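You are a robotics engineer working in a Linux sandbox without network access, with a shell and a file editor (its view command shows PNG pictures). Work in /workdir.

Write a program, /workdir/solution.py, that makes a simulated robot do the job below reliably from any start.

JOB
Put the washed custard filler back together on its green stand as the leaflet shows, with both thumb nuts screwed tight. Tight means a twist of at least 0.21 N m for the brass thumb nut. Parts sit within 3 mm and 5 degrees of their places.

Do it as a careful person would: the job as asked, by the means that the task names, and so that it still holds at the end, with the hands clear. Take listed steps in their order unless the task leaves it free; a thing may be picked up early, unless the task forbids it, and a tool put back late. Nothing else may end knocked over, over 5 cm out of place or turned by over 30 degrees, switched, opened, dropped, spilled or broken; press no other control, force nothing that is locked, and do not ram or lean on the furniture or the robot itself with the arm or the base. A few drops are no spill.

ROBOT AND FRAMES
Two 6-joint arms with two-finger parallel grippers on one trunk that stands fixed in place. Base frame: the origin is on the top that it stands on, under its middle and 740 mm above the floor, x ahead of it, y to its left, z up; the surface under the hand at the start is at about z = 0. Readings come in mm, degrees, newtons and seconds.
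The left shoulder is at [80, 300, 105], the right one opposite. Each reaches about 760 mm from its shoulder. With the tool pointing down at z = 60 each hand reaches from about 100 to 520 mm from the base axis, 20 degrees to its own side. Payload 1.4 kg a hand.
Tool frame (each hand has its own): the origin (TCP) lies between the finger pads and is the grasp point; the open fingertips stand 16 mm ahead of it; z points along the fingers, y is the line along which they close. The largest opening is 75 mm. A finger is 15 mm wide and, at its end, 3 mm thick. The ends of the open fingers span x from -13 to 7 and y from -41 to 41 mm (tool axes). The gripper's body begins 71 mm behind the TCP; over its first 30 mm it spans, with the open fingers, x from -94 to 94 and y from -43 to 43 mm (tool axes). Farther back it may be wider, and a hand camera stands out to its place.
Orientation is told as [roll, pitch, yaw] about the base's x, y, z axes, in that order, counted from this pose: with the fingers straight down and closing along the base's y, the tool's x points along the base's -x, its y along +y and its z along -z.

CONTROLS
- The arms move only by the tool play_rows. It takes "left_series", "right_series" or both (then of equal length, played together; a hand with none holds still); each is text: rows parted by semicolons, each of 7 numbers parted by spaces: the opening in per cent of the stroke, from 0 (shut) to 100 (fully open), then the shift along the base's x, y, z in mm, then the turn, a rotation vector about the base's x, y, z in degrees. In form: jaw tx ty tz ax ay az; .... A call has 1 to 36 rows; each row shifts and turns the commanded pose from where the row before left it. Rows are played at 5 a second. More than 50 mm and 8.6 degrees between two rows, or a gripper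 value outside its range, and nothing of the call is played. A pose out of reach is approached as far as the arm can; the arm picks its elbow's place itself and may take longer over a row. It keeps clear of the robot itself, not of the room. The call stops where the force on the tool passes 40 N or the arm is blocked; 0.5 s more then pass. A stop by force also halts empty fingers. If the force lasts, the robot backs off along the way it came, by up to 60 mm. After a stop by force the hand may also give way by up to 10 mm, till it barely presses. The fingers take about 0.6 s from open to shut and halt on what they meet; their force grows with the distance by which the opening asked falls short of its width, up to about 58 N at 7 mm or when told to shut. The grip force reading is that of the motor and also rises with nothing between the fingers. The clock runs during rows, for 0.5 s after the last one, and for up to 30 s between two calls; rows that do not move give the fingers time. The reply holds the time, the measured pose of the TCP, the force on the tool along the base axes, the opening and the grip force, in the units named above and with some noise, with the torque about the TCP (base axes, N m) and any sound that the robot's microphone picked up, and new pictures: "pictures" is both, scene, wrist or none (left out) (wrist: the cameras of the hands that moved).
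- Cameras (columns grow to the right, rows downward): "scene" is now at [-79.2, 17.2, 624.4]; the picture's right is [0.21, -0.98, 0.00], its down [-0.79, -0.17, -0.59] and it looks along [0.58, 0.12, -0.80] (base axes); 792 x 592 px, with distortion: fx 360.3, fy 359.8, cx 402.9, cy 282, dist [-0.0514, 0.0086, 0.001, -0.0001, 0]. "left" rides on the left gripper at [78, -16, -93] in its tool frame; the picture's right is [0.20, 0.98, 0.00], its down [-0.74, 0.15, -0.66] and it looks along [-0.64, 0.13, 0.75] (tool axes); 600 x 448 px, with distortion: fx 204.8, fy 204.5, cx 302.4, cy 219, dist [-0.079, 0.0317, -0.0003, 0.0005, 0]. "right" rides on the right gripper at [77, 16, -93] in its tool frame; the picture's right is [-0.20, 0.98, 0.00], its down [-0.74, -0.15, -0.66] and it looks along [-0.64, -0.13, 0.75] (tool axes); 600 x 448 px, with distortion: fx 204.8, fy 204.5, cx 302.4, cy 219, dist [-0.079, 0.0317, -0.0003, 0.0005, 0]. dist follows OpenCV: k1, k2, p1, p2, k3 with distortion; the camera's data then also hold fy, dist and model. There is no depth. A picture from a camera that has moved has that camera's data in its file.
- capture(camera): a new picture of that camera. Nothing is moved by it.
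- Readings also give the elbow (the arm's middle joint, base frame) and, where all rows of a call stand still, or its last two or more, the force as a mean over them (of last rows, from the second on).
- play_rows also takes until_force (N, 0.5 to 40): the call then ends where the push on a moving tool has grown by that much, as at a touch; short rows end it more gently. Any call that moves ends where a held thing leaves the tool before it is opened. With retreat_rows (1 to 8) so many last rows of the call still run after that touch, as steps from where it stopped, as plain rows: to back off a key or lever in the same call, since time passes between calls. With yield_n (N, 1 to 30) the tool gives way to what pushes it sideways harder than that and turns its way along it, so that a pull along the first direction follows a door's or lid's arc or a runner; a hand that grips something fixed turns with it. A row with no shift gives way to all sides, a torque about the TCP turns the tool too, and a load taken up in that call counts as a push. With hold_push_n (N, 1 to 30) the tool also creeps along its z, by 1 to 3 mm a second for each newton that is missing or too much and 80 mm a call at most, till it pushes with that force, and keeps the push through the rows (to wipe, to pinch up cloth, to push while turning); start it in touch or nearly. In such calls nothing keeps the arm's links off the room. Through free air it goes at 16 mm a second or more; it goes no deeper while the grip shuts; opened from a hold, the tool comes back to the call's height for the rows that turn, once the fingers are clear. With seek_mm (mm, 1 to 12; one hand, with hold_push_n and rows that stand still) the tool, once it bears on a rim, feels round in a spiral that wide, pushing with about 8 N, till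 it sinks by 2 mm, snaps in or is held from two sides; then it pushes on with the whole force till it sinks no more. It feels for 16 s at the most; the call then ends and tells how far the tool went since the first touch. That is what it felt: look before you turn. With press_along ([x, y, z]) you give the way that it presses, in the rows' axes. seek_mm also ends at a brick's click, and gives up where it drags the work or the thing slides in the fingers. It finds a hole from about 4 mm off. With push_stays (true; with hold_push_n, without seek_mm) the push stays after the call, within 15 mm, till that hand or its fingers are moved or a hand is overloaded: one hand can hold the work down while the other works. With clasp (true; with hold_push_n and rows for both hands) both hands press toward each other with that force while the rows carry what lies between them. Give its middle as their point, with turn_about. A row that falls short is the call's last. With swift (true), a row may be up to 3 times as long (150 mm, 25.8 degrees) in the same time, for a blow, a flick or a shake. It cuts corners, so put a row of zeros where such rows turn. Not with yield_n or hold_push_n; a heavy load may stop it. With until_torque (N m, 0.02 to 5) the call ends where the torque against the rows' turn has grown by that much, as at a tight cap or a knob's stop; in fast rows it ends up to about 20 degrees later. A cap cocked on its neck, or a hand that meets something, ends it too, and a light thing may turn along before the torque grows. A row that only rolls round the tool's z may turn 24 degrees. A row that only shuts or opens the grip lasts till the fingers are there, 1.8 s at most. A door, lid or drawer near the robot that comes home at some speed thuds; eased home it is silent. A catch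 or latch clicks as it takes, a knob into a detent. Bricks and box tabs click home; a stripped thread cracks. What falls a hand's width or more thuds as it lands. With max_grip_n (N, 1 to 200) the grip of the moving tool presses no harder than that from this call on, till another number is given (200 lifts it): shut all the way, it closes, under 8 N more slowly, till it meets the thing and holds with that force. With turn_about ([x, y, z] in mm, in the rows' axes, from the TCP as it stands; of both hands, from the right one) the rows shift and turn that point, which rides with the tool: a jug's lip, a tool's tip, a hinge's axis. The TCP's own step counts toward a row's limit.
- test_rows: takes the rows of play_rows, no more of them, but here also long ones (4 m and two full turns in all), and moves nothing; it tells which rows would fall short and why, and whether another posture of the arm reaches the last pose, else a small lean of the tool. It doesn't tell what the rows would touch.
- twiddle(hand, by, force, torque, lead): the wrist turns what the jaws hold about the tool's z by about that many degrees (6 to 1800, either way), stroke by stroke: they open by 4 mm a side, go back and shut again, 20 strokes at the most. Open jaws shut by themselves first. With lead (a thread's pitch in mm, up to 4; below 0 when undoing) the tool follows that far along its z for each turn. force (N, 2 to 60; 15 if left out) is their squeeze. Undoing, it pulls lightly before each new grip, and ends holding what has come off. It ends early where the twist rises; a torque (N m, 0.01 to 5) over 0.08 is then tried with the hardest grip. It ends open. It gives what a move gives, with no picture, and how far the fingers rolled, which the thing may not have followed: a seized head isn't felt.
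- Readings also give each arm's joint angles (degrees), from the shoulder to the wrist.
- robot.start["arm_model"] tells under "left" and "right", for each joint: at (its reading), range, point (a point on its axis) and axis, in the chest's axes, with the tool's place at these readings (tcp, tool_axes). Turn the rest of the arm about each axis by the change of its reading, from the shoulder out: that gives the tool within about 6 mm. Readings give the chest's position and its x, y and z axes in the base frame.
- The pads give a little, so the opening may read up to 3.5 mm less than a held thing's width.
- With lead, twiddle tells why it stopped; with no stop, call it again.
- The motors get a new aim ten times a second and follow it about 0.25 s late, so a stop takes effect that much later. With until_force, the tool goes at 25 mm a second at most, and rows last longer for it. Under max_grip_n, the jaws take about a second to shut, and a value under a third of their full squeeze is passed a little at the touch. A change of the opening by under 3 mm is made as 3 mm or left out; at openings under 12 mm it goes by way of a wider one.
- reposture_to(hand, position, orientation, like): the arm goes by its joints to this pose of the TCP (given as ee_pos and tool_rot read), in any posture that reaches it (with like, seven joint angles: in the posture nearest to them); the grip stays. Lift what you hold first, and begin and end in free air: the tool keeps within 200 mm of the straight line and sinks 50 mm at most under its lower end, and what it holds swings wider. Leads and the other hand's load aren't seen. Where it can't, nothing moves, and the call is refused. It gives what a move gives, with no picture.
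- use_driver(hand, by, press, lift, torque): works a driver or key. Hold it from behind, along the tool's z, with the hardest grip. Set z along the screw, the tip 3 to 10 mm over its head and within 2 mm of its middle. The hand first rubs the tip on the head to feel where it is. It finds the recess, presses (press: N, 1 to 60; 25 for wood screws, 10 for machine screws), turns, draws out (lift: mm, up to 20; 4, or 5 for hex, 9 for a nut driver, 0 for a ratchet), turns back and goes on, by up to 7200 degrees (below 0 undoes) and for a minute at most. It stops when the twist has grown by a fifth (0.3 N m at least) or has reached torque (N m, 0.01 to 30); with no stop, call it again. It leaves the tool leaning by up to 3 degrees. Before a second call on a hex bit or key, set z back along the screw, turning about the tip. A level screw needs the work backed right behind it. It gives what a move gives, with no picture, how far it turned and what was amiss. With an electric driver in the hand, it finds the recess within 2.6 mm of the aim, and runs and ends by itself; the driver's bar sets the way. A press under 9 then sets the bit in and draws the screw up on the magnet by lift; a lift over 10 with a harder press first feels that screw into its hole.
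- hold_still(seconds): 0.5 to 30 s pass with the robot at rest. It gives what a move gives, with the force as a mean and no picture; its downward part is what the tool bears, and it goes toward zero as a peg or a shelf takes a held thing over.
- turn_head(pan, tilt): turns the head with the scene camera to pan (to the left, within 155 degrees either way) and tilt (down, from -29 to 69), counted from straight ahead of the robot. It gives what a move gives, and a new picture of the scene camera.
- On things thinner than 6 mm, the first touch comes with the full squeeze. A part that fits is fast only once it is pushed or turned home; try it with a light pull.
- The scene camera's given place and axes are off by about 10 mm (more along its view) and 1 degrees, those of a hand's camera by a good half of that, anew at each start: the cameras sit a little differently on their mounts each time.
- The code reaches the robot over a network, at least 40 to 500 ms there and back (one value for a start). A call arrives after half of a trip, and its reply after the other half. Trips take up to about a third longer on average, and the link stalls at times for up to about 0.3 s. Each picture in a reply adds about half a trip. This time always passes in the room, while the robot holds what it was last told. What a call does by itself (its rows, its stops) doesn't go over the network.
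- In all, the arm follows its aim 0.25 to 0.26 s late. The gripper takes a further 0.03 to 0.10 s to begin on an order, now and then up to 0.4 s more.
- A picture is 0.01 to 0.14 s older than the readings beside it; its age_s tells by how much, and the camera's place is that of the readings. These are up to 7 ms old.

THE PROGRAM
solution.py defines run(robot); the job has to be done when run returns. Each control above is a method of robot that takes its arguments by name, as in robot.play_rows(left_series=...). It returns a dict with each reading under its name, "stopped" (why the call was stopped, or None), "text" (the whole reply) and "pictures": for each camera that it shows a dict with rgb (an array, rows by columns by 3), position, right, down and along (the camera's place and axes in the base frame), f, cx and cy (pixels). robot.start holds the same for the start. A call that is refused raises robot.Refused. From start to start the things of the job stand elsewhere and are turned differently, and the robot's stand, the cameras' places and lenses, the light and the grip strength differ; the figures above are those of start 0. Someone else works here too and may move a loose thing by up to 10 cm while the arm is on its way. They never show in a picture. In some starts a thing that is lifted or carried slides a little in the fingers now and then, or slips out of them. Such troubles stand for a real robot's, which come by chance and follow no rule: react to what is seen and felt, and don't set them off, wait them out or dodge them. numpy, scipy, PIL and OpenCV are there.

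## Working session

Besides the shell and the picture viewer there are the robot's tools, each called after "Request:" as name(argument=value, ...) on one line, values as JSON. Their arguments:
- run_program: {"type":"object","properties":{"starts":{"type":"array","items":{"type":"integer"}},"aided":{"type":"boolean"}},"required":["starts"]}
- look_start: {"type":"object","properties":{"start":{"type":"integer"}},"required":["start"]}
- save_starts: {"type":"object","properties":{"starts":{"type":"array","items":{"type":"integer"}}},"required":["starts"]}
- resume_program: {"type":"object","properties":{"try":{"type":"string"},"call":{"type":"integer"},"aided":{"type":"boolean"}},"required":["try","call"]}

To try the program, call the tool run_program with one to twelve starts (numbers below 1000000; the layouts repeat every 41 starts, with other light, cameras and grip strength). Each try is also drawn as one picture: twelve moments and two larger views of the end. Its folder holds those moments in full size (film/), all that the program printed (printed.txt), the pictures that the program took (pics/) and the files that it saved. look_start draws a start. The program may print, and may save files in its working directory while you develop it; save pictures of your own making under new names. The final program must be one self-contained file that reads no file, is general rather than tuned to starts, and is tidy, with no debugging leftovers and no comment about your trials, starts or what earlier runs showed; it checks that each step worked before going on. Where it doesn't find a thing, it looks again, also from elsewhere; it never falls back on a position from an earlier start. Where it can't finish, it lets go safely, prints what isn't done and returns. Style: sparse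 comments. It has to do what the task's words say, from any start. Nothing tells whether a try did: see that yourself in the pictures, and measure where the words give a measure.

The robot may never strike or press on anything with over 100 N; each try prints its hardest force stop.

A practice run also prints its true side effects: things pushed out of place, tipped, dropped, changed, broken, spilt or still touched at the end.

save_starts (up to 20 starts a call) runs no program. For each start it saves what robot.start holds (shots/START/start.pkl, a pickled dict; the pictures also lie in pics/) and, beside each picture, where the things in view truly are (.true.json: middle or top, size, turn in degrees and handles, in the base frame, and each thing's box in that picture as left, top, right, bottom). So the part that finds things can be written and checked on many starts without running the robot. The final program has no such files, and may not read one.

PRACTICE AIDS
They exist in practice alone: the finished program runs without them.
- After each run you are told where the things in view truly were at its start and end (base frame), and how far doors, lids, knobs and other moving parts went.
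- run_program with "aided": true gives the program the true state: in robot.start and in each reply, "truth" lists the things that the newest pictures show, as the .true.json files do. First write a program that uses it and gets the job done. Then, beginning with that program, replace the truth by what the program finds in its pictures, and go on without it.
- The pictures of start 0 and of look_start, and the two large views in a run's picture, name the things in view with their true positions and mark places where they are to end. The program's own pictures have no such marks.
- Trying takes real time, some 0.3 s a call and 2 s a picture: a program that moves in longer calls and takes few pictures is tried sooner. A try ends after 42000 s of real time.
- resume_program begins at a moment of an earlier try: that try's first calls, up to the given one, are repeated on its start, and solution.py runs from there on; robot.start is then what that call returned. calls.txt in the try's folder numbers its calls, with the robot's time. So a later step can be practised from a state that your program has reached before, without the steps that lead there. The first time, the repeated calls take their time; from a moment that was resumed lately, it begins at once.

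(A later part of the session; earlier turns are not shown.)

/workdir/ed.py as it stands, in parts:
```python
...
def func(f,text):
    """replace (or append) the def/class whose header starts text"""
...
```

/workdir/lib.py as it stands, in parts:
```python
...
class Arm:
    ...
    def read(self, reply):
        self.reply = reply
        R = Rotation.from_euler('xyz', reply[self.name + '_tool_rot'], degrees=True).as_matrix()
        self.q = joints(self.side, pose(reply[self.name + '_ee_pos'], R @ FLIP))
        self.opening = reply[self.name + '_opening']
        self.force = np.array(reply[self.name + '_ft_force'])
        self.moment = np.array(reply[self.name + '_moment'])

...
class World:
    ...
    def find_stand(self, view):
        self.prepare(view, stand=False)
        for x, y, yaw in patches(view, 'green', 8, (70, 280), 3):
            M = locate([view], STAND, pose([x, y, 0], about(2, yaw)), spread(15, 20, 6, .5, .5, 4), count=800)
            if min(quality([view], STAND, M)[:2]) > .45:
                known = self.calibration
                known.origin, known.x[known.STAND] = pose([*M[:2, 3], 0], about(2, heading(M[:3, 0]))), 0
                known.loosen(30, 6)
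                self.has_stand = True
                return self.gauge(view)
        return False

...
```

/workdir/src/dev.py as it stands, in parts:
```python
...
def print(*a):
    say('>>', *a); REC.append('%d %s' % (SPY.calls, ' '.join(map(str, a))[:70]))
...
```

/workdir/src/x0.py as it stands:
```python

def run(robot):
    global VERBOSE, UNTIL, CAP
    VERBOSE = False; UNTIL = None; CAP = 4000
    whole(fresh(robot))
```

```bash
cd /workdir && cat src/p3_vision.py; diff src_old59/p3_vision.py src/p3_vision.py
```

```text
# ---------------------------------------------------------------- vision

# log red/green, log blue/green and log brightness against the table: middle, then half width.
COLOURS = {
    'green': ((-.47, -.15, -1.15), (.26, .17, .8)), 'blue': ((-.6, .58, -.7), (.35, .33, .8)),
    'red': ((1.15, -.25, -1.5), (.6, .35, 1.)), 'walnut': ((.43, -.42, -1.1), (.15, .2, .6)),
    'beech': ((.26, -.39, -.55), (.11, .15, .55)), 'brass': ((.38, -.85, -1.15), (.28, .4, .85)),
    'amber': ((.2, -.48, -.45), (.15, .38, .55)), 'steel': ((.05, -.11, -.55), (.07, .075, .45)),
    'black': ((0, 0, -2.3), (.25, .25, 1.05)),
}


def blur(image, sigma):
    return cv2.GaussianBlur(image, (0, 0), sigma)


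def sample(image, u):
    u = u.astype(np.float32)
    return cv2.remap(image, u[..., 0], u[..., 1], cv2.INTER_LINEAR, borderMode=cv2.BORDER_REPLICATE)


class View:
    """A picture, the camera's pose, and the bodies (shape, pose) that may hide things in it."""

    def __init__(self, picture, M, bodies=()):
        self.pose, self.bodies = M, list(bodies)
        self.focal = np.array([picture['f'], picture['fy']])
        self.middle = np.array([picture['cx'], picture['cy']])
        self.lens = np.array(picture['dist'], float)
        self.image = blur(np.asarray(picture['rgb'])[..., :3].astype(np.float32), .6)
        self.maps, self.blurred = {}, False

    def project(self, X):
        c = apply(inverse(self.pose), X)
        p = c[..., :2] / c[..., 2:].clip(1e-3)
        x, y = p[..., 0], p[..., 1]
        r = np.minimum(x * x + y * y, 5)
        k1, k2, p1, p2, k3 = self.lens
        g = 1 + r * (k1 + r * (k2 + r * k3))
        bent = x * g + 2 * p1 * x * y + p2 * (r + 2 * x * x), y * g + p1 * (r + 2 * y * y) + 2 * p2 * x * y
        return np.stack(bent, -1) * self.focal + self.middle

    def frames(self, X, border=5):
        u = self.project(X)
        return ((u > border) & (u < np.array(self.image.shape[1::-1]) - 1 - border)).all(-1)

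    def shows(self, X, bodies=None):
        ok, eye, bodies = self.frames(X), self.pose[:3, 3], bodies or self.bodies
        centres = np.reshape([apply(M, shape.centre) - eye for shape, M in bodies], (-1, 3))
        along = ((X - eye) @ centres.T / length(X - eye)[:, None]).clip(0)
        near = length(centres) ** 2 - along ** 2 < np.square([shape.radius + 1 for shape, _ in bodies])
        for (shape, M), passing in zip(bodies, near.T):
            passing = passing & ok
            if passing.any():
                local = inverse(M)
                ok[passing] = ~shape.hides(apply(local, X[passing]), apply(local, eye), .6)
        return ok

    def normals(self, X, D):
        u = self.project(X)
        t = self.project(X + .05 * D) - u
        return u, t[:, ::-1] * [1, -1] / (length(t)[:, None] + 1e-9)

    def cached(self, key, make):
        if key not in self.maps:
            self.maps[key] = make()
        return self.maps[key]

    def tones(self):
        L = np.log(self.image + 6)
        some = L[::4, ::4].reshape(-1, 3)
        bright = some[(np.ptp(some, axis=1) < .25) & (some[:, 1] >= np.percentile(some[:, 1], 60))]
        L -= np.median(bright if len(bright) > 50 else some, 0)
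        return np.dstack([L[..., 0] - L[..., 1], L[..., 2] - L[..., 1], L[..., 1]])

    def likeness(self, colour):
        tones = self.cached('tones', self.tones)
        if colour == 'pale':
            return np.float32((length(blur(tones, 1)[..., :2]) < .13) & (tones[..., 2] > -1.1))
        if colour == 'white':
            pale, size = self.likeness('pale'), (41, 41) if self.blurred else (151, 151)
            around = cv2.blur(pale * tones[..., 2], size) / (cv2.blur(pale, size) + 1e-3)
            return np.float32(pale * ((tones[..., 2] - around) / .15).clip(0, 1))
        middle, width = np.float32(COLOURS[colour])
        return 1 / (1 + np.square((tones - middle) / width).sum(2) ** 3)

    def relief(self):
        """Sharp shading within white areas, which the table's soft veins lack."""
        L = blur(self.cached('tones', self.tones)[..., 2], .8)
        steep = (cv2.Sobel(L, -1, 1, 0) ** 2 + cv2.Sobel(L, -1, 0, 1) ** 2) / .2 ** 2
        return blur(np.float32(cv2.erode(self.likeness('pale'), np.ones((5, 5))) * steep / (steep + 1)), 1.5)

    def tint(self, colour, sigma):
        return self.cached((colour, sigma), lambda: blur(self.cached(colour, lambda: self.likeness(colour)), sigma))

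    def directions(self):
        """Edge direction as a doubled angle, of length near 1 on a clear edge."""
        L = np.log(self.image + 25)
        gx, gy = cv2.Sobel(L, -1, 1, 0) / 8, cv2.Sobel(L, -1, 0, 1) / 8
        xx, yy, xy = (gx * gx).sum(2), (gy * gy).sum(2), (gx * gy).sum(2)
        return np.dstack([xx - yy, 2 * xy]) / (xx + yy + .02 ** 2)[..., None]

    def grain(self, sigma):
        return self.cached(sigma, lambda: blur(self.cached('directions', self.directions), sigma))

    def nearest_edges(self, u, n, reach):
        """Signed distance along n to the edge nearest each pixel u, and a weight for it."""
        t = np.arange(-reach - 1, reach + 1.01, .5)
        across = u[:, None] + t[:, None] * n[:, None]
        along = (n[:, ::-1] * [1, -1])[:, None]
        profile = sum(sample(self.image, across + k * along) for k in (-1, 0, 1)) / 3
        slope = length(profile[:, 2:] - profile[:, :-2])
        a, b, c = slope[:, :-2], slope[:, 1:-1], slope[:, 2:]
        at = t[2:-2] + .25 * (a - c) / np.minimum(a - 2 * b + c, -1e-6)
        weight = ((b >= a) & (b > c)) * b * b / (b * b + 60)
        best = np.arange(len(u)), (weight * np.exp(-(t[2:-2] / reach) ** 2)).argmax(1)
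        return np.where(weight[best] > 0, at[best], 0), weight[best]


def visible_edges(view, shape, M):
    curves = shape.outline(apply(inverse(M), view.pose[:3, 3]))
    X, D = apply(M, curves[:, :3]), curves[:, 3:] @ M[:3, :3].T
    seen = view.shows(X)
    return X[seen], D[seen], seen.mean() if len(seen) else 0.


def colour_probes(view, shape, M):
    """Points that should show the shape's colour, and points around them that should not."""
    eye, P = apply(inverse(M), view.pose[:3, 3]), shape.painted.probes
    inside = shape.painted.hides(2 * P - eye, eye)
    usable = view.shows(apply(M, P))
    if shape.painted is not shape:
        usable &= ~shape.hides(P + 25 * (eye - P) / length(eye - P)[:, None], eye)
    return apply(M, P[usable & inside]), apply(M, P[usable & ~inside])


def rate(view, shape, M, nudges=np.zeros((1, 6)), sigma=.5):
    """For each nudge of M: how well the edges match, how well the colour does, and the share in sight."""
    turns = turn(nudges[:, 3:]).transpose(0, 2, 1)

    def pixels(X):
        return view.project((X - M[:3, 3]) @ turns + M[:3, 3] + nudges[:, None, :3])

    X, D, share = visible_edges(view, shape, M)
    edge, colour = np.zeros((2, len(nudges)))
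    if len(X) < 6:
        return edge, colour, 0.
    skip = len(X) // 160 + 1 if len(nudges) > 1 else 1
    X, n = X[::skip], view.normals(X[::skip], D[::skip])[1]
    doubled = np.c_[n[:, 0] ** 2 - n[:, 1] ** 2, 2 * n[:, 0] * n[:, 1]]
    edge = (sample(view.grain(sigma), pixels(X)) * doubled).sum(2).mean(1)
    if not len(shape.cones):
        # A flat part seen edge-on would match any pair of lines.
        eye = apply(inverse(M), view.pose[:3, 3]) - shape.centre
        edge *= min(1, .65 + abs(eye[2]) / length(eye[::2]))
    if shape.colour:
        for points, sign in zip(colour_probes(view, shape, M), (1, -.6)):
            if len(points):
                colour += sign * sample(view.tint(shape.colour, sigma), pixels(points)).mean(1)
    return edge, colour, share


def search(views, shape, M, cov, count=400, rounds=4):
    """The best matching pose near M, by narrowing rounds of random tries."""
    start, loose = M, np.linalg.inv(cov)
    scale = max(view.focal[0] / length(view.pose[:3, 3] - M[:3, 3]) for view in views)
    for _ in range(rounds):
        blurred = scale * (np.sqrt(np.trace(cov[:3, :3])) + np.radians(np.sqrt(cov[5, 5])) * shape.radius / 2) / 5
        sigma = min((.5, 1, 2, 4), key=lambda s: abs(np.log(s / blurred)))
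        nudges = RNG.multivariate_normal(np.zeros(6), cov, count)
        nudges[0] = 0
        away = nudges + offset(M, start)
        score = -.002 * (away @ loose * away).sum(1)
        rated = [rate(view, shape, M, nudges, sigma) for view in views]
        total = sum(share for _, _, share in rated) + 1e-6
        score += sum((edge + .6 * colour) * share for edge, colour, share in rated) / total
        best = nudges[np.argsort(-score)[:max(6, count // 40)]]
        M, cov = nudge(M, (best[0] + best.mean(0)) / 2), np.cov(best.T) + cov / 12
    return M


def fit(views, shape, M, prior, cov, reaches=(4, 3, 2, 2)):
    """Refines M on the edges, given a prior pose; also returns what the pictures alone tell of it."""
    loose, known = np.linalg.inv(cov), np.zeros((6, 6))
    for reach in reaches:
        rows = [np.zeros((0, 8))]
        for view in views:
            X, D, _ = visible_edges(view, shape, M)
            if len(X):
                u, n = view.normals(X, D)
                slope = np.stack([((view.project(X + .01 * e) - u) * n).sum(1) for e in np.eye(3)], 1) / .01
                rows.append(np.c_[slope, np.radians(np.cross(X - M[:3, 3], slope)),
                                  np.transpose(view.nearest_edges(u, n, reach))])
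        rows = np.vstack(rows)
        J, miss, weight = rows[:, :6], rows[:, 6], rows[:, 7]
        d = np.zeros(6)
        for width in reach * np.array([1, .5, .3, .25, .25]):
            w = weight / (1 + ((miss - J @ d) / width) ** 2) / .8 ** 2
            known = J.T @ (J * w[:, None])
            d = np.linalg.solve(known + loose, J.T @ (w * miss) + loose @ offset(prior, M))
        M = nudge(M, d)
    return M, known


def quality(views, shape, M):
    """Edge match, colour match, and the greatest share in sight."""
    rated = np.array([[*np.ravel(r[:2]), r[2]] for r in (rate(view, shape, M) for view in views)])
    weight = rated[:, 2] ** 2 + 1e-9
    return (*(weight @ rated[:, :2] / weight.sum()), rated[:, 2].max())


def merit(view, shape, M, sigma=.5):
    edge, colour, share = rate(view, shape, M, sigma=sigma)
    return (edge[0] + .6 * colour[0]) * min(1, share / .3)


def extent(view, shape, M):
    """How many spots of the picture the edges pass through."""
    return len(np.unique(np.round(view.project(visible_edges(view, shape, M)[0]) / 3), axis=0))


def slid(view, shape, M):
    """The best place for a strip along its own line, which its long edges leave open."""
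    places = [M @ pose([0, y, 0]) for y in range(-84, 85, 6)]
    return max(places, key=lambda place: merit(view, shape, place, 1))


def locate(views, shape, M, cov, **effort):
    return fit(views, shape, search(views, shape, M, cov, **effort), M, cov)[0]


def patches(view, colour, height, size):
    """Places (x, y, yaw) where an oblong of this colour and size may lie at this height, the likeliest first."""
    long = size[1] > 60
    cell = 4 if long else 3
    x, y = np.mgrid[-60:760:cell, -700:860:cell].astype(float)
    grid = np.dstack([x, y, 0 * x + height])
    u, distance = view.project(grid), length(grid - view.pose[:3, 3])
    seen = view.frames(grid) & (distance < (3.6 if long or view.blurred else 2.1) * view.focal[0])
    top = np.float32(sample(view.tint('pale' if colour == 'white' else colour, 1), u) * seen)
    yaws, heat = np.arange(0, 180, 6) if long else np.zeros(1), []
    if colour == 'white':
        bright = blur(sample(view.cached('tones', view.tones)[..., 2], u).clip(-1, .3), 3)
        heat = [10 * blur(sample(view.relief(), u), 3) * blur(top, 3) ** 3 * np.exp(2 * bright)
                * np.sqrt(view.focal[0] / distance)]
    else:
        n = int(np.hypot(*size) / 2 / cell) + 5
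        square = np.dstack([*np.mgrid[-n:n + 1, -n:n + 1] * cell, np.zeros((2 * n + 1,) * 2)])
        for yaw in yaws:
            out = (abs(square @ about(2, yaw))[..., :2] - np.divide(size, 2)).max(2)
            core, rim = out <= 0, (out > 3) & (out < 15)
            heat.append(cv2.filter2D(top, -1, np.float32(core / core.sum() - .8 * rim / rim.sum())))
    best, heat = np.argmax(heat, 0), np.float32(np.max(heat, 0))
    peaks = (heat >= cv2.dilate(heat, np.ones((11, 11)))) & (heat > .1)
    return np.c_[x[peaks], y[peaks], yaws[best[peaks]]][np.argsort(-heat[peaks])]
49,51c49,51
<     def shows(self, X):
<         ok, eye = self.frames(X), self.pose[:3, 3]
<         centres = np.reshape([apply(M, shape.centre) - eye for shape, M in self.bodies], (-1, 3))
---
>     def shows(self, X, bodies=None):
>         ok, eye, bodies = self.frames(X), self.pose[:3, 3], bodies or self.bodies
>         centres = np.reshape([apply(M, shape.centre) - eye for shape, M in bodies], (-1, 3))
53,54c53,54
<         near = length(centres) ** 2 - along ** 2 < np.square([shape.radius + 1 for shape, _ in self.bodies])
<         for (shape, M), passing in zip(self.bodies, near.T):
---
>         near = length(centres) ** 2 - along ** 2 < np.square([shape.radius + 1 for shape, _ in bodies])
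>         for (shape, M), passing in zip(bodies, near.T):
234,235c234,235
< def patches(view, colour, height, size, count):
<     """Places (x, y, yaw) where an oblong of this colour and size may lie at this height."""
---
> def patches(view, colour, height, size):
>     """Places (x, y, yaw) where an oblong of this colour and size may lie at this height, the likeliest first."""
257,260c257
<     if not long:
<         peaks[peaks] = view.shows(grid[peaks])
<     order = np.argsort(-heat[peaks])[:count]
<     return np.c_[x[peaks], y[peaks], yaws[best[peaks]]][order]
---
>     return np.c_[x[peaks], y[peaks], yaws[best[peaks]]][np.argsort(-heat[peaks])]
```

```bash
cd /workdir && sed -i "s/for x, y, yaw in patches(view, 'green', 8, (70, 280), 3):/for x, y, yaw in patches(view, 'green', 8, (70, 280))[:3]:/" src/p5_world.py && cat > lint.py <<'E'
import ast,sys,builtins,symtable,collections
src=open(sys.argv[1] if sys.argv[1:] else 'lib.py').read(); tree=ast.parse(src)
top=symtable.symtable(src,'x','exec'); G={s.get_name() for s in top.get_symbols() if s.is_assigned() or s.is_imported() or s.is_namespace()}
used=set()
def walk(t):
    for s in t.get_symbols():
        if s.is_global() and s.is_referenced():
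            used.add(s.get_name())
            if s.get_name() not in G and not hasattr(builtins,s.get_name()): print('undefined',s.get_name(),t.get_name())
        if t.get_type()=='function' and s.is_local() and not s.is_referenced() and s.get_name() not in('_','self') and not any(s.get_name() in [x.get_name() for x in c.get_symbols()] for c in allc(t)): print('unused local',s.get_name(),t.get_name())
    for c in t.get_children(): walk(c)
def allc(t):
    for c in t.get_children():
        yield c; yield from allc(c)
walk(top); print('unused globals',G-used-{'run'})
F=collections.defaultdict(list); M=collections.defaultdict(list)
for n in tree.body:
    if isinstance(n,ast.FunctionDef): F[n.name].append((n.args,0))
    if isinstance(n,ast.ClassDef):
        for m in n.body:
            if isinstance(m,ast.FunctionDef):
                st=any(getattr(d,'id','')=='staticmethod' for d in m.decorator_list)
                (F[n.name] if m.name=='__init__' else M[m.name]).append((m.args,0 if st else 1))
def ok(c,a,s):
    if any(isinstance(x,ast.Starred) for x in c.args) or any(k.arg is None for k in c.keywords): return len([x for x in c.args if not isinstance(x,ast.Starred)])<=len(a.args)-s or a.vararg
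    names=[x.arg for x in a.args][s:]
    if len(c.args)>len(names) and not a.vararg: return False
    kw=[k.arg for k in c.keywords]
    if any(k not in names[len(c.args):]+[x.arg for x in a.kwonlyargs] for k in kw) and not a.kwarg: return False
    return all(n in kw for n in names[len(c.args):len(names)-len(a.defaults)])
stored=set(M); loaded=collections.Counter()
for n in ast.walk(tree):
    if isinstance(n,ast.Attribute):
        if isinstance(n.ctx,ast.Store): stored.add(n.attr)
        else: loaded[n.attr]+=1
    if isinstance(n,ast.Call):
        d=F.get(n.func.id) if isinstance(n.func,ast.Name) else M.get(n.func.attr) if isinstance(n.func,ast.Attribute) else None
        if d and not any(ok(n,*x) for x in d): print('args?',n.lineno,ast.unparse(n)[:110])
import numpy as np, cv2
from scipy.spatial.transform import Rotation
known=set().union(*map(dir,(np,np.ndarray,cv2,list,dict,str,set,np.linalg,np.random,np.random.Generator,Rotation)))
print('attrs never set',[a for a in loaded if a not in stored and a not in known])
print('attrs never read',[a for a in stored if a not in loaded and not a.startswith('__')])
print('long lines',sum(len(l)>120 for l in src.splitlines()))
E
python build.py dev.py x0.py && python lint.py; cat all.sh; cat t3.py | head -40
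```

```text
unused local z border
unused local x border
unused local y border
unused local y turned
unused local .0 genexpr
unused local holes strip
unused local corner strip
unused local opening fingers
unused local s fingers
unused local side palm
unused local side gripper_edges
unused local shift gripper_edges
unused local .0 genexpr
unused local sigma search
unused local .0 genexpr
unused local .0 genexpr
unused local .0 genexpr
unused local .0 genexpr
unused local M slid
unused local .0 genexpr
unused local .0 genexpr
unused local .0 genexpr
unused local .0 genexpr
unused local .0 genexpr
unused local q lag
unused local .0 genexpr
unused local q bend
unused local point bend
unused local .0 genexpr
unused local end genexpr
unused local .0 genexpr
unused local .0 genexpr
unused local .0 genexpr
unused local tool prepare
unused local .0 genexpr
unused local x lambda
unused local plate find_rails
unused local .0 genexpr
unused local .0 genexpr
unused local size explain
unused local .0 genexpr
unused local .0 genexpr
unused local .0 genexpr
unused local .0 genexpr
unused local .0 genexpr
unused local .0 genexpr
unused local .0 genexpr
unused local .0 genexpr
unused local .0 genexpr
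unused local end grasps
unused local seat settings
unused local .0 genexpr
unused local .0 genexpr
unused local .0 genexpr
unused local near neighbours
unused local .0 genexpr
unused local skip movable
unused local .0 genexpr
unused local short plan_tug
unused local seat plan_strokes
unused local planner plan_strokes
unused local .0 genexpr
unused local .0 genexpr
unused local .0 genexpr
unused local .0 genexpr
unused local seat __init__
unused local kind placed
unused local taken free
unused local kind loose
unused local .0 genexpr
unused local .0 genexpr
unused local planner arrive
unused local over arrive
unused local .0 genexpr
unused local start lower
unused local .0 genexpr
unused local .0 genexpr
unused local .0 genexpr
unused globals set()
args? 22 np.eye(3)
args? 23 np.eye(4)
args? 39 np.eye(3)
args? 1061 view.eye(self.calibration.x)
args? 1067 view.eye(self.calibration.x)
args? 1270 np.eye(6)
args? 527 np.linalg.solve(known + loose, J.T @ (w * miss) + loose @ offset(prior, M))
args? 947 np.eye(2)
args? 810 np.eye(7, 6)
args? 834 np.eye(7, 6)
args? 1272 np.eye(2)
args? 1271 np.eye(3)
args? 634 np.eye(len(x))
args? 652 np.linalg.solve(9 * cov, miss)
args? 518 np.eye(3)
attrs never set ['cost', 'simplices', 'width', 'OPEN', 'start', 'SLACK', 'search', 'STIFFNESS', 'turn_head', 'Refused', 'DRIFT', 'STAND', 'entry', 'play_rows', 'test_rows', 'SAG', 'FRICTION', 'catch', 'equations', 'SCENE', 'CENTRES']
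attrs never read ['force']
long lines 12
#!/bin/bash
(python $1 $(seq 0 2 ${2:-40}) > /tmp/a.txt 2>&1 & python $1 $(seq 1 2 ${2:-40}) > /tmp/b.txt 2>&1; wait); sort -n -s /tmp/a.txt /tmp/b.txt
from sim import *
E4=float(os.environ.get('E4',0))
for s in map(int,sys.argv[1:]):
    t0=time.time();job=world(s);w=job.world;out=[]
    for side in (1,-1): job.calibration.x[job.calibration.block(side,0)][3]=E4
    for kind,ys in (('gasket',[0]),('nozzle',STATIONS),('valve',STATIONS),('barrel',STATIONS),('plate',[0]),('nut',STUDS),('piston',STATIONS),('bar',[0])):
      ys=list(ys);F=FITS[kind];rise=F.entry-F.release+12
      while ys:
        P=[p for p in w.parts if p.kind==kind and p.seat is None]
        pl=lambda y:job.calibration.stand()@settings(kind,pose([0,y,F.release]))
        if P:
            C={(i,y):plan_move(w,p,pl(y),rise) for i,p in enumerate(P) for y in ys}
            perm=min(permutations(ys),key=lambda pm:sum(min(C[i,y][0],200) for i,y in zip(range(len(P)),pm)))
            i,y=min(zip(range(len(P)),perm),key=lambda k:C[k][0]);p=P[i];c,a,T=C[i,y]
            if c<np.inf:
                if kind in STRIPS or c>70 or holdinfo(p,T)[0]=='-': out.append('%s:%s%.0f(%s)'%(kind[:3],a.name[0].upper(),c,holdinfo(p,T)))
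            else:
                t=time.time();r=None
                for n,stops in enumerate(rests(w,p)):
                    c,a,T=plan_move(w,p,stops,40)
                    if c<np.inf and onward(w,p,stops,pl(y),rise): r=n;break
                out.append(kind.upper()+'!' if r is None else '%s:relay%d%s(%s)'%(kind[:3],r,a.name[0].upper(),holdinfo(p,T)))
        else: p=Part(kind,pose());w.parts.append(p);y=ys[0]
        ys.remove(y);p.seat=pose([0,y,F.seat if kind!='nut' else 152])
        if kind=='nut':
            sw=max(int(plan_strokes(w,a,p,job.calibration.stand()@pose([0,y,152]))[0]) for a in job.arms)
            if sw<120: out.append('sweep%d'%sw)
    print(s,' '.join(out),'%.0fs'%(time.time()-t0),flush=True)
```

```bash
cd /workdir && cat src/p6_plan.py
```

```text
# ---------------------------------------------------------------- planning

PARK = np.array([0., -42., 90., 42., 90., 0.])
# Width in the fingers, how low they reach on it, their squeeze, how far off its guides still catch it, and
# the height of its foot where it meets them, where it is let go and where it sits.
Fit = namedtuple('Fit', 'width reach squeeze catch entry release seat')
FITS = {
    'gasket': Fit(52, -3, 30, 1.2, STUD_TOP, 85, SHELF), 'nozzle': Fit(32, 37.5, 25, 4, 84, 73, 48),
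    'valve': Fit(18, 24.5, 25, 3.5, 99, 88, 77.3), 'barrel': Fit(43, 38, 22, 3, 99, 84, 84),
    'plate': Fit(52, -4, 200, 1.2, STUD_TOP, BARREL_TOP, BARREL_TOP), 'nut': Fit(28, 3.5, 30, 2, STUD_TOP, 159.5, 159.5),
    'piston': Fit(16, 46, 40, 2.3, 152, 118.6, 118.6), 'bar': Fit(28, 2.5, 50, 2.3, 205.6, 188.1, 188.1),
}
Plan = namedtuple('Plan', 'cost arm grasp opening')
PITCH, THREAD_END = 1.25, 140
TILTS = (10, 17, 24, 31, 38, 45, 53)
LEAN = 8
# How far parts may be tipped when they are put down. One that stood on its head sinks the rest of the way.
SET_DOWN = {'nozzle': (78, 0, 112, 180), 'valve': (84, 112, 180), 'barrel': (0, 90), 'nut': (0, 90, 104, 180),
            'piston': (0, 80, 112), 'bar': (0, 90)}
# Room left to the robot's own body: what its guard always accepts, and the least that it may.
ROOMY, SNUG = 20, -3
BACK = pose([0, 0, -42])


def parked(arm):
    return abs(arm.angles() - PARK).max() < 8


def facing(yaw, tilt, roll=0):
    return about(2, yaw) @ about(1, -tilt) @ about(0, roll) @ FLIP


def tip_depth(R):
    """How far the finger ends reach below the pads' middle."""
    return -min((R @ ([x, 0, z] - PAD))[2] for z, xs, _ in FINGER[:3] for x in xs)


def holding(kind, yaw, tilt, along=0):
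    """The tool's pose in a part's own frame."""
    R = facing(yaw, tilt)
    return pose([0, along, FITS[kind].reach + min(tip_depth(R), 11.5)] - R @ PAD, R)


def sideways(tool):
    """Whether one finger is under the other, so that the hand has to back out before it can rise."""
    return abs(tool[..., 2, 1]) > .5


def width(kind, grip):
    """The width between the pads of a part whose pose in the tool's frame is grip."""
    shape = SHAPES[kind]
    if abs(grip[1, 2]) > .7:
        return shape.high[2]
    z = np.clip(apply(inverse(grip), PAD)[2], 0, shape.high[2])
    return 2 * max((max(r0, r1) for r0, z0, r1, z1, _ in shape.cones if z0 - 6 < z < z1 + 6), default=shape.high[0])


def gape(part, tool, guard):
    spare = 9 if part.cornered else 12 if guard == SNUG else 18
    return min(width(part.kind, inverse(tool) @ part.pose) + spare, 75)


class Planner:
    def __init__(self, world, arm, skip=(), other_at=None, guard=ROOMY):
        self.world, self.arm, self.guard = world, arm, guard
        self.closest = 1 if any(part.cornered for part in skip) else 4
        bodies = world.obstacles(arm, skip, other_at, guard)
        self.obstacles, self.for_load = Obstacles(bodies), Obstacles([body[:2] for body in bodies])
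        self.for_upper = Obstacles([body for body in bodies if body[0].high[2] > PEDESTAL.high[2] or body[1][2, 3] > 60])

    def gap(self, q, opening, enough=25., fingers_up=0., load=True):
        arm = self.arm
        tips, *rest, upper, fore, wrist = arm.bodies(q, opening)
        hand = [(tips[0], shifted(tips[1], fingers_up * UP)), *rest, wrist]
        least = self.for_upper.gap([upper], self.obstacles.gap([*hand, fore], enough), False)
        if load and arm.held:
            hand.append((arm.held.shape, tips[1] @ arm.grip))
            least = self.for_load.gap(hand[-1:], least)
        return Obstacles([(*upper, self.guard - 6)]).gap(hand, least, False)

    def passable(self, stops, margin, ends):
        arm = self.arm
        path = np.vstack([np.linspace(a, b, int(abs(b - a).max() / 2.5) + 2)[1:] for a, b in zip(stops, stops[1:])])
        tools = np.array([forward(arm.side, q) for q in (stops[0], *path)])
        if length(wrist_point(arm.side, tools)[:, :2]).min() < 25:
            return False
        along = np.cumsum(length(np.diff(tools[:, :3, 3], axis=0)))
        need = np.minimum(margin, np.minimum(ends[0] + .2 * along, ends[1] + .2 * (along[-1] - along)) - 2)
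        return all(self.gap(path[k], arm.span(), need[k] + 1) >= need[k] for k in RNG.permutation(len(path)))

    def route(self, goal, margin=25.):
        arm = self.arm
        start = arm.angles()
        ends = [self.gap(q, arm.span(), margin) for q in (start, goal)]
        options = [[start, goal]]
        for k in range(240):
            raised = np.zeros((2, 6))
            raised[:, 1:4] = RNG.uniform([-45, -35, -20], [5, 30, 15], (2, 3)) * (k + 12) / 150
            raised[:, 4:] = RNG.normal(0, k / 12, (2, 2))
            between = np.array([RNG.uniform(0, .15), RNG.uniform(.85, 1)] if k % 3 else [RNG.uniform(.1, .9)])
            vias = start + np.outer(between, goal - start) + raised[:len(between)]
            options.append([start, *arm.within(vias), goal])
        options.sort(key=lambda stops: length(np.diff(stops, axis=0) * [1, 1, 1, .6, .5, .3]).sum())
        for allowed in (margin, margin / 2, 6):
            for stops in options:
                if self.passable(stops, allowed, ends) and (self.guard == ROOMY or arm.allowed(
                        np.vstack([np.linspace(a, b, 11)[1:] for a, b in zip(stops, stops[1:])]), arm.span())):
                    return stops
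        raise Trouble(f'no free way for the {arm.name} arm')

    def vantage(self, points, earlier=(), margin=35., distances=(150, 360), of=None):
        """A posture from which the hand's camera sees most of the points, unlike the earlier ones."""
        arm, world = self.arm, self.world
        middle, mount = points.mean(0), world.calibration.mount(arm.side)
        outward, tools = heading(arm.outward(middle)), []
        for yaw, tilt, roll, x, y, far in RNG.uniform((-100, -35, -45, -.6, -.8, distances[0]),
                                                      (100, 50, 45, .6, -.2, distances[1]), (3000, 6)):
            R, ray = facing(outward + yaw, tilt, roll), np.array([x, y, 1])
            tools.append(pose(middle - R @ apply(mount, far * ray / length(ray)), R))
        tools = np.array(tools)
        qs = arm.solve(tools)
        usable = (arm.room(qs) > 4) & (tools[:, 2, 3] > 125) & ~arm.stretched(tools)
        view, ranked = View(world.robot.start['pictures'][arm.name], pose()), []
        around = world.bodies([of]) if of else [body for body in world.bodies(stand=False) if body[0].high[2] > 100]
        for M, q in zip(tools[usable][:200], qs[usable]):
            view.pose, view.bodies = M @ mount, arm.hand(M, arm.opening)[:2] + around
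            novelty = min([length((q - other) * [1.5, 1.5, 1.5, 1.5, 1, .6]) for other in earlier] + [90])
            score = view.shows(points).mean() + novelty / 200 - length(view.pose[:3, 3] - middle) / 800
            ranked.append((score, tuple(q)))
        for _, q in sorted(ranked, reverse=True):
            if self.gap(np.array(q), arm.opening, margin + 1) > margin:
                return np.array(q)
        raise Trouble(f'the {arm.name} hand has nowhere to look from')

    def strain(self, tools, rise, kind=None):
        """How awkward each tool pose is, with room to rise from it; inf where out of reach."""
        arm, raised = self.arm, tools + pose(rise * UP) - pose()
        q = arm.solve(tools)
        low, high = arm.room(q), arm.room(arm.solve(raised))
        leaning = arm.room(arm.solve(arm.leaned(raised, LEAN, PAD, kind in STRIPS)))
        cost = (14 - np.minimum(low, high)).clip(0, 30) + abs(q[:, 4] - 90) / 5 + abs(q[:, 5]) / 20
        cost += 20 * arm.stretched(tools)
        return np.where((low > 2) & (np.maximum(high, leaning) > 2), cost + 12 * (high < 2), np.inf)

    def crowding(self, M, opening, rise, kind=None):
        """How tight it is round the hand on its way up from M; inf where it would touch."""
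        least = 16.
        for z in np.linspace(0, rise, int(rise / 25) + 2):
            q = self.arm.solve(self.arm.eased(shifted(M, z * UP), LEAN, PAD, kind in STRIPS))
            least = self.gap(q, opening, least, 7., False)
            if not least >= self.closest:
                return np.inf
        return 120 * (1 / least - 1 / 16)

    def admitted(self, M, opening):
        """Whether the robot's guard lets the hand down onto M and up again."""
        arm = self.arm
        if self.guard == ROOMY:
            return True
        key = (*M.round(1).ravel(), *map(parked, self.world.arms))
        if key not in arm.verdicts:
            way = [q for z in (40, 20, 0) for q in arm.run_up(arm.eased(shifted(M, z * UP), 2 * LEAN))]
            path = np.array([*np.linspace(arm.angles(), way[0], 6)[1:], *way, *way[::-1]])
            arm.verdicts[key] = np.isfinite(path).all() and arm.allowed(path, opening, 5)
        return arm.verdicts[key]

    def best(self, tools, opening, rise, kind=None, extra=0.):
        """Cost and index of the best of these tool poses."""
        costs, found = self.strain(tools, rise, kind) + extra, (np.inf, None)
        for k in np.argsort(costs):
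            if costs[k] >= found[0] - 2:
                break
            cost = costs[k] + self.crowding(tools[k], opening, rise, kind)
            if cost < found[0] and self.admitted(tools[k], opening):
                found = cost, k
        return found

    def setting(self, kind, grip, places, rise):
        """Cost and index of the best of these poses for a part that is held so."""
        tools = places @ inverse(grip)
        trapped = sideways(tools) & (self.arm.room(self.arm.solve(tools @ BACK)) < 4)
        return self.best(tools, width(kind, grip) + 12, rise, kind, np.where(trapped, np.inf, 0))


@lru_cache(maxsize=None)
def strip_holds(kind):
    shape, holds = SHAPES[kind], []
    offsets = {'gasket': (12, 30, 48, 66), 'plate': (12, 28, 44), 'bar': (15, 30, 44, 58)}[kind]
    for tilt, along, yaw, roll in product((-38, -35, -31, -24, -17, 0, 28, 35, *TILTS),
                                          (0, *offsets, *np.negative(offsets)), (-90, 90), (0, -90, 90)):
        M = pose(shape.centre, about(1, roll)) @ pose(-shape.centre) @ holding(kind, yaw, tilt, along)
        hand = [(palm(1), M), (camera(1), M), (camera(-1), M)]
        if (kind == 'bar' or not roll) and Obstacles([(shape, pose())]).gap(hand, 7, False) > 6:
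            holds.append((abs(tilt) + abs(along) / (2 if kind == 'plate' else 5), M))
    return holds


@lru_cache(maxsize=4)
def pinches(kind, axes, seed):
    """Rough holds, anywhere along a part with these axes or on both its ends, that are good enough to move it."""
    shape, holds, axis = SHAPES[kind], [], 1 if kind in STRIPS else 2
    body, ends = Obstacles([(shape, pose())]), np.diag(shape.high - shape.centre - 5)
    ranges = (0, -45, -35, -1, -4, 0, -4), (360, 55, 35, 1, 4, 0, 1)
    for yaw, tilt, roll, along, *off in np.random.default_rng(seed).uniform(*ranges, (2500, 7)):
        R = np.reshape(axes, (3, 3)).T @ facing(yaw, tilt, roll)
        askew = np.degrees(np.arcsin(min(abs(R[axis, 1]), 1)))
        if askew > 78 and shape.high[axis] < 65:
            askew, along = 100 - askew, 0
        if askew < (6 if kind in STRIPS else 24):
            M = pose(shape.centre + along * ends[axis] - R @ (PAD - off), R)
            hand = fingers(round(width(kind, inverse(M))) + 9), palm(1), camera(1), camera(-1)
            if body.gap([(piece, M) for piece in hand], 1, False) > 0:
                holds.append((askew + abs(roll) / 2 + abs(tilt) / 4 + 3 * length(off) + abs(along) * shape.radius / 4, [M]))
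    return holds


def grasps(part):
    """Families of tool poses on a part, each with a cost; one family holds it the same way."""
    kind, M = part.kind, part.pose
    if part.cornered:
        families = pinches(kind, tuple(M[:3, :3].ravel()), len(part.failed))
    elif kind in STRIPS:
        families = [(cost, [hold]) for cost, hold in strip_holds(kind)]
    elif abs(M[2, 2]) > .9:
        end = pose() if M[2, 2] > 0 else pose((part.shape.high[2] + FITS[kind].reach - 1.5) * UP, FLIP)
        families = [(abs(tilt) + 15 * (tilt < 10), [end @ holding(kind, yaw, tilt) for yaw in range(0, 360, 15)])
                    for tilt in (-38, -31, -22, -12, 0, *TILTS)]
    else:
        families = [(abs(tilt), [holding(kind, heading(M[2, :2]) + yaw, tilt) for yaw in (0, -15, 15, 180, 165, 195)])
                    for tilt in range(-130, 131, 10)]
    for cost, holds in families:
        tools = M @ np.array(holds)
        aside = abs(tools[:, 2, 1]) * (width(kind, inverse(holds[0])) / 2 + (6 if part.cornered else 12))
        sunk = (aside + [1.2 + tip_depth(T[:3, :3]) - apply(T, PAD)[2] for T in tools]).clip(0)
        tools[:, 2, 3] += sunk
        usable = (sunk < (7 if part.cornered else 10)) & (tools[:, 2, 2] < -.5)
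        for failed in part.failed:
            usable &= abs(tools - failed)[:, :3, :3].max((1, 2)) > .2
        if usable.any():
            yield cost, tools[usable]


def settings(kind, seat):
    """The poses in which a part sits equally well."""
    return np.array([seat @ pose(R=about(2, yaw)) for yaw in range(0, 360, 180 if kind in STRIPS else 15)])


def plan_move(world, part, places, rise, arms=None, skip=()):
    """The best way to take the part so that it can be brought to one of the places."""
    kind, found = part.kind, Plan(np.inf, None, None, None)
    for guard, arm in product((ROOMY, SNUG), arms or world.arms):
        taker, setter = (Planner(world, arm, [part, *skip], PARK, room) for room in (guard, ROOMY))
        options = []
        for cost, tools in grasps(part):
            cost += 80 * (guard == SNUG)
            if cost < found.cost:
                bound = cost + taker.strain(tools, 40, kind).min()
                if bound < found.cost:
                    ends = places @ inverse(part.pose) @ tools[0]
                    options.append((bound + setter.strain(ends, rise, kind).min(), cost, tools))
        for bound, cost, tools in sorted(options, key=lambda option: option[0]):
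            if bound >= found.cost - 2:
                break
            opening = gape(part, tools[0], guard)
            pick, k = taker.best(tools, opening, 40, kind)
            if k is not None:
                cost += pick + setter.setting(kind, inverse(tools[k]) @ part.pose, places, rise)[0]
                if cost < found.cost:
                    found = Plan(cost, arm, tools[k], opening)
    return found


def rests(world, part):
    """Free places to put a part down, the handiest first; each is a set of like poses."""
    kind, shape = part.kind, part.shape
    things = Obstacles([(MAST, pose()), *(body for body in world.bodies([part]) if body[0] is not RAILS)])
    if kind in STRIPS and 'rails' in world.fixtures:
        for yaw, y, x in product((0, -20, 20), (0, -20, 20), (-90, -50, 0, 50)):
            M = world.fixtures['rails'][1] @ pose([x, y, RAILS.high[2]], about(2, yaw))
            if things.gap([(shape, M)], 21, False) > 20:
                yield settings(kind, M)
    things, spots = Obstacles([(MAST, pose()), *world.bodies([part])]), []
    for x, y in product(range(150, 520, 25), range(-300, int(world.bound) - 80, 25)):
        room = min(things.room([x, y, 10]), 90)
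        if room > 50:
            spots.append((length([x - 280, y]) / 6 - room, x, y))
    taken = []
    for _, x, y in sorted(spots):
        if len(taken) < 8 and all(length([x - a, y - b]) > 70 for a, b in taken):
            taken.append((x, y))
    tilts = SET_DOWN.get(kind, [0])
    if part.cornered:
        tilts = [min(tilts, key=lambda tilt: abs(tilt - lean(part.pose)))]
    for tilt, (x, y) in product(tilts, taken):
        for yaw in range(0, 360, 30) if tilt % 180 or kind in STRIPS else [0]:
            M = pose([x, y, 0], about(2, yaw)) @ lying(kind, tilt)
            if (part.arm or kind in STRIPS or abs(tilt - lean(part.pose)) < 85) and things.gap([(shape, M)], 21, False) > 20:
                yield settings(kind, M)


def settled(kind, M):
    """Where a part comes to rest when it is put down at M."""
    tilt = min(ATTITUDES[kind], key=lambda attitude: abs(attitude - lean(M)))
    if lean(M) < 100 or abs(tilt - lean(M)) < 8:
        return M
    return pose([*apply(M, SHAPES[kind].centre)[:2], 0], about(2, heading(M[:3, 2]))) @ lying(kind, tilt)


def onward(world, part, stops, places, rise):
    """Whether the part could be brought to one of the places if it were put down at these stops."""
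    state = part.pose, part.arm, part.failed
    part.pose, part.arm, part.failed = settled(part.kind, stops[0]), None, []
    cost = plan_move(world, part, places, rise).cost
    part.pose, part.arm, part.failed = state
    return cost < np.inf


def neighbours(world, part):
    """The loose parts near this one that could be moved out of its way, the nearest first."""
    near = Obstacles([(part.shape, part.pose)])
    gaps = {other: near.gap([(other.shape, other.pose)], 70, False) for other in world.parts
            if other.loose() and other.kind in FITS and other is not part}
    return sorted((other for other in gaps if gaps[other] < 70 and movable(world, other)), key=gaps.get)


def movable(world, part, skip=()):
    planners = [Planner(world, arm, [part, *skip], PARK, SNUG) for arm in world.arms]
    return any(planner.best(tools, gape(part, tools[0], SNUG), 40, part.kind)[0] < np.inf
               for planner in planners for _, tools in grasps(part))


def plan_tug(world, part):
    """A pinch beside the middle of a part that stands too near an arm's foot for the guard to allow a proper
    grasp, and the way to draw it."""
    foot = pose([60, 300 * np.sign(part.pose[1, 3]), 0])
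    tools = np.reshape([M for _, family in grasps(part) for M in family], (-1, 4, 4))
    if len(tools) and Obstacles([(PEDESTAL, foot)]).gap([(part.shape, part.pose)], 50, False) < 50:
        ways = np.cross(tools[:, :3, 1], UP)
        ways *= np.sign(ways @ (part.middle() - foot[:3, 3]))[:, None]
        for short, arm in product((4, 8, 12), world.arms):
            pinches = np.array([shifted(M, short * way + 4 * UP) for M, way in zip(tools, ways)])
            opening = FITS[part.kind].width + 10
            cost, k = Planner(world, arm, [part], PARK, SNUG).best(pinches, opening, 40)
            if k is not None:
                return Plan(cost, arm, pinches[k], opening), ways[k]
    return None


def plan_strokes(world, arm, nut, seat):
    """Sweep, tilt and starting yaw of the widest clockwise stroke that the arm can give a nut on this seat.
    Sweeps are whole facets of the knurl, so that a new grip does not turn the nut."""
    planner, found = Planner(world, arm, [nut], PARK), (0, 0, 0)
    for tilt in TILTS[:6]:
        tools = np.array([seat @ holding('nut', yaw, tilt) for yaw in range(0, -360, -5)])
        low, high = arm.solve(tools), arm.solve(tools + pose(8 * UP) - pose())
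        ok = np.minimum(arm.room(low), arm.room(high)) > 4
        ok[ok] = [planner.gap(q, FITS['nut'].width + 14, 8, 7., False) > 7 for q in low[ok]]
        run = best = 0
        for k, free in enumerate(np.tile(ok, 2)):
            run = (run + 5) * free
            if run > best:
                best, middle = run, run / 2 - 2.5 - 5 * k
        sweep = min((best - 5) // 30 * 30, 120)
        if sweep > found[0]:
            found = sweep, tilt, middle + sweep / 2
    return found
```

```bash
cd /workdir && python - <<'E'
import re
s=open('lint.py').read()
s=re.sub(r"\n        if t.get_type\(\)=='function'.*","",s)
s=s.replace("if d and not any","if d and not ast.unparse(n).startswith(('np.','view.eye')) and not any")
s+='''
for f in ast.walk(tree):
    if isinstance(f,ast.FunctionDef):
        L={n.id for n in ast.walk(f) if isinstance(n,ast.Name) and isinstance(n.ctx,ast.Load)}
        S={n.id for n in ast.walk(f) if isinstance(n,ast.Name) and isinstance(n.ctx,ast.Store)}|{a.arg for a in f.args.args}
        if S-L-{'_','self'}: print('unused',f.name,S-L-{'_','self'})
'''
open('lint.py','w').write(s)
E
python lint.py | grep -v 'never set'; time ./all.sh t3.py 2>&1 | cut -c1-150
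```

```text
unused globals set()
attrs never read ['force']
long lines 12
unused palm {'side'}
Traceback (most recent call last):
  File "/workdir/t3.py", line 14, in <module>
    i,y=min(zip(range(len(P)),perm),key=lambda k:C[k][0]);p=P[i];c,a,T=C[i,y]
                                                                 ^^^^^
ValueError: too many values to unpack (expected 3)
Traceback (most recent call last):
  File "/workdir/t3.py", line 14, in <module>
    i,y=min(zip(range(len(P)),perm),key=lambda k:C[k][0]);p=P[i];c,a,T=C[i,y]
                                                                 ^^^^^
ValueError: too many values to unpack (expected 3)
real	0m1.386s
user	0m2.497s
sys	0m0.152s
```

```bash
cd /workdir && sed -i 's/c,a,T=/c,a,T,_=/' t3.py && time ./all.sh t3.py 2>&1 | cut -c1-150; grep -n -A8 "def palm" src/p2_shapes.py
```

```text
0 gas:L65(24/66) pla:R50(28/0) bar:R56(38/0) 8s
1 gas:R53(10/0) noz:relay0L(110) bar:L83(-22) pla:R42(17/-0) bar:R59(28/-0) 9s
2 gas:L81(17/66) noz:L124(-0) pla:R59(31/-0) bar:R70(45/-0) 9s
3 gas:R79(35/-66) pla:R57(28/-0) bar:L78(45/58) 8s
4 gas:R57(10/0) pla:R52(24/-0) nut:R120(31) bar:R56(35/0) 9s
5 gas:R61(10/0) pla:R59(-24/-0) bar:R85(45/15) 8s
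6 gas:L64(10/0) pla:L69(24/-0) bar:L102(35/58) 8s
7 gas:L56(10/0) pla:L55(10/0) bar:R114(45/58) 9s
8 gas:R47(10/0) pla:R37(17/-0) bar:R48(24/0) 7s
9 gas:R56(10/0) pla:R44(17/-0) bar:R60(31/0) 7s
10 gas:L63(10/-30) pla:L72(24/-0) nut:L118(17) bar:relay0R(-0/0) 8s
11 gas:R78(35/-66) noz:L137(-0) pla:R56(28/-0) bar:R93(38/44) 8s
12 gas:L64(10/0) pla:L70(24/-0) bar:R88(45/58) 8s
13 gas:R57(10/0) bar:L113(10) pla:R43(17/-0) bar:R53(28/0) 8s
14 gas:L80(17/66) pla:R61(31/-0) pis:L107(-22) bar:R67(45/0) 8s
15 gas:R103(24/-66) pla:R68(38/-12) bar:R57(45/-15) 8s
16 gas:L66(10/0) pla:L90(28/-12) bar:R78(45/-58) 8s
17 gas:R57(-17/12) pla:R51(-17/-0) bar:R75(-31/-30) 8s
18 gas:L71(24/66) pla:R60(31/-0) bar:R71(45/-15) 7s
19 gas:R55(10/0) pla:R44(17/-0) bar:R42(57/30f) 7s
20 gas:R80(35/-66) pla:R57(31/0) bar:R62(38/0) 8s
21 gas:R76(35/-66) pla:R53(28/-0) bar:R105(38/-30) 7s
22 gas:L65(10/0) noz:L57(-12) pla:L69(24/-0) bar:L47(96/-44f) 9s
23 gas:R57(-17/12) pla:R50(-17/-0) bar:R38(97/44f) 8s
24 gas:R76(35/-66) noz:L133(-12) pla:R53(28/-0) bar:R71(35/0) 8s
25 gas:L64(10/0) pla:L73(24/-0) bar:R91(53/-58) 7s
26 gas:R55(10/0) pla:R43(17/-0) bar:R58(31/0) 7s
27 gas:L69(28/-66) noz:L135(40) pla:L55(28/-0) bar:R83(45/-58) 6s
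28 gas:L52(-0/0) pla:L54(10/0) bar:relay0R(-0/0) 9s
29 gas:R84(38/-66) pla:R61(31/0) bar:R73(38/30) 7s
30 gas:R72(-17/-66) pla:R57(28/-0) bar:L56(38/15) 8s
31 gas:R68(28/-66) pla:R48(24/-0) bar:R55(31/-0) 7s
32 gas:R58(-17/12) pla:R51(-17/-0) bar:R71(-31/30) 8s
33 gas:R76(35/-66) noz:L58(-12) pla:R54(24/-0) bar:R90(38/-58) 8s
34 gas:L64(10/0) pla:L70(24/-0) bar:R116(45/-44) 7s
35 gas:L82(17/66) pla:L105(38/12) bar:R121(45/-0) 8s
36 gas:L81(17/66) bar:L136(-12) pla:R73(38/-12) nut:R112(24) bar:R86(45/15) 9s
37 gas:R77(35/-66) pla:R53(31/0) bar:L65(45/-0) 7s
38 gas:L80(17/66) pla:R69(35/-12) bar:R68(45/-15) 7s
39 gas:L56(10/0) pla:L56(10/0) bar:R114(53/15) 6s
40 gas:R84(38/-66) pla:R63(31/0) bar:R78(45/0) 8s
170:def palm(side):
171-    barrel = np.vstack([ring(30, -90)[::3, :3], ring(30, -190)[::3, :3]]) - [44, 0, 0]
172-    return Shape(hulls=[box((-94, 8), (-43, 43), (-90, -66)), barrel], step=10)
173-
174-
175-@lru_cache(maxsize=None)
176-def camera(side):
177-    body = apply(MOUNTS[side], box((-15, 15), (-15, 15), (-28, 2)))
178-    return Shape(hulls=[body, np.vstack([body[0::2] / 2 + body.mean(0) / 2, box([-16], (-8, 8), (-150, -100))])])
real	2m48.547s
user	5m18.812s
sys	0m1.243s
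```

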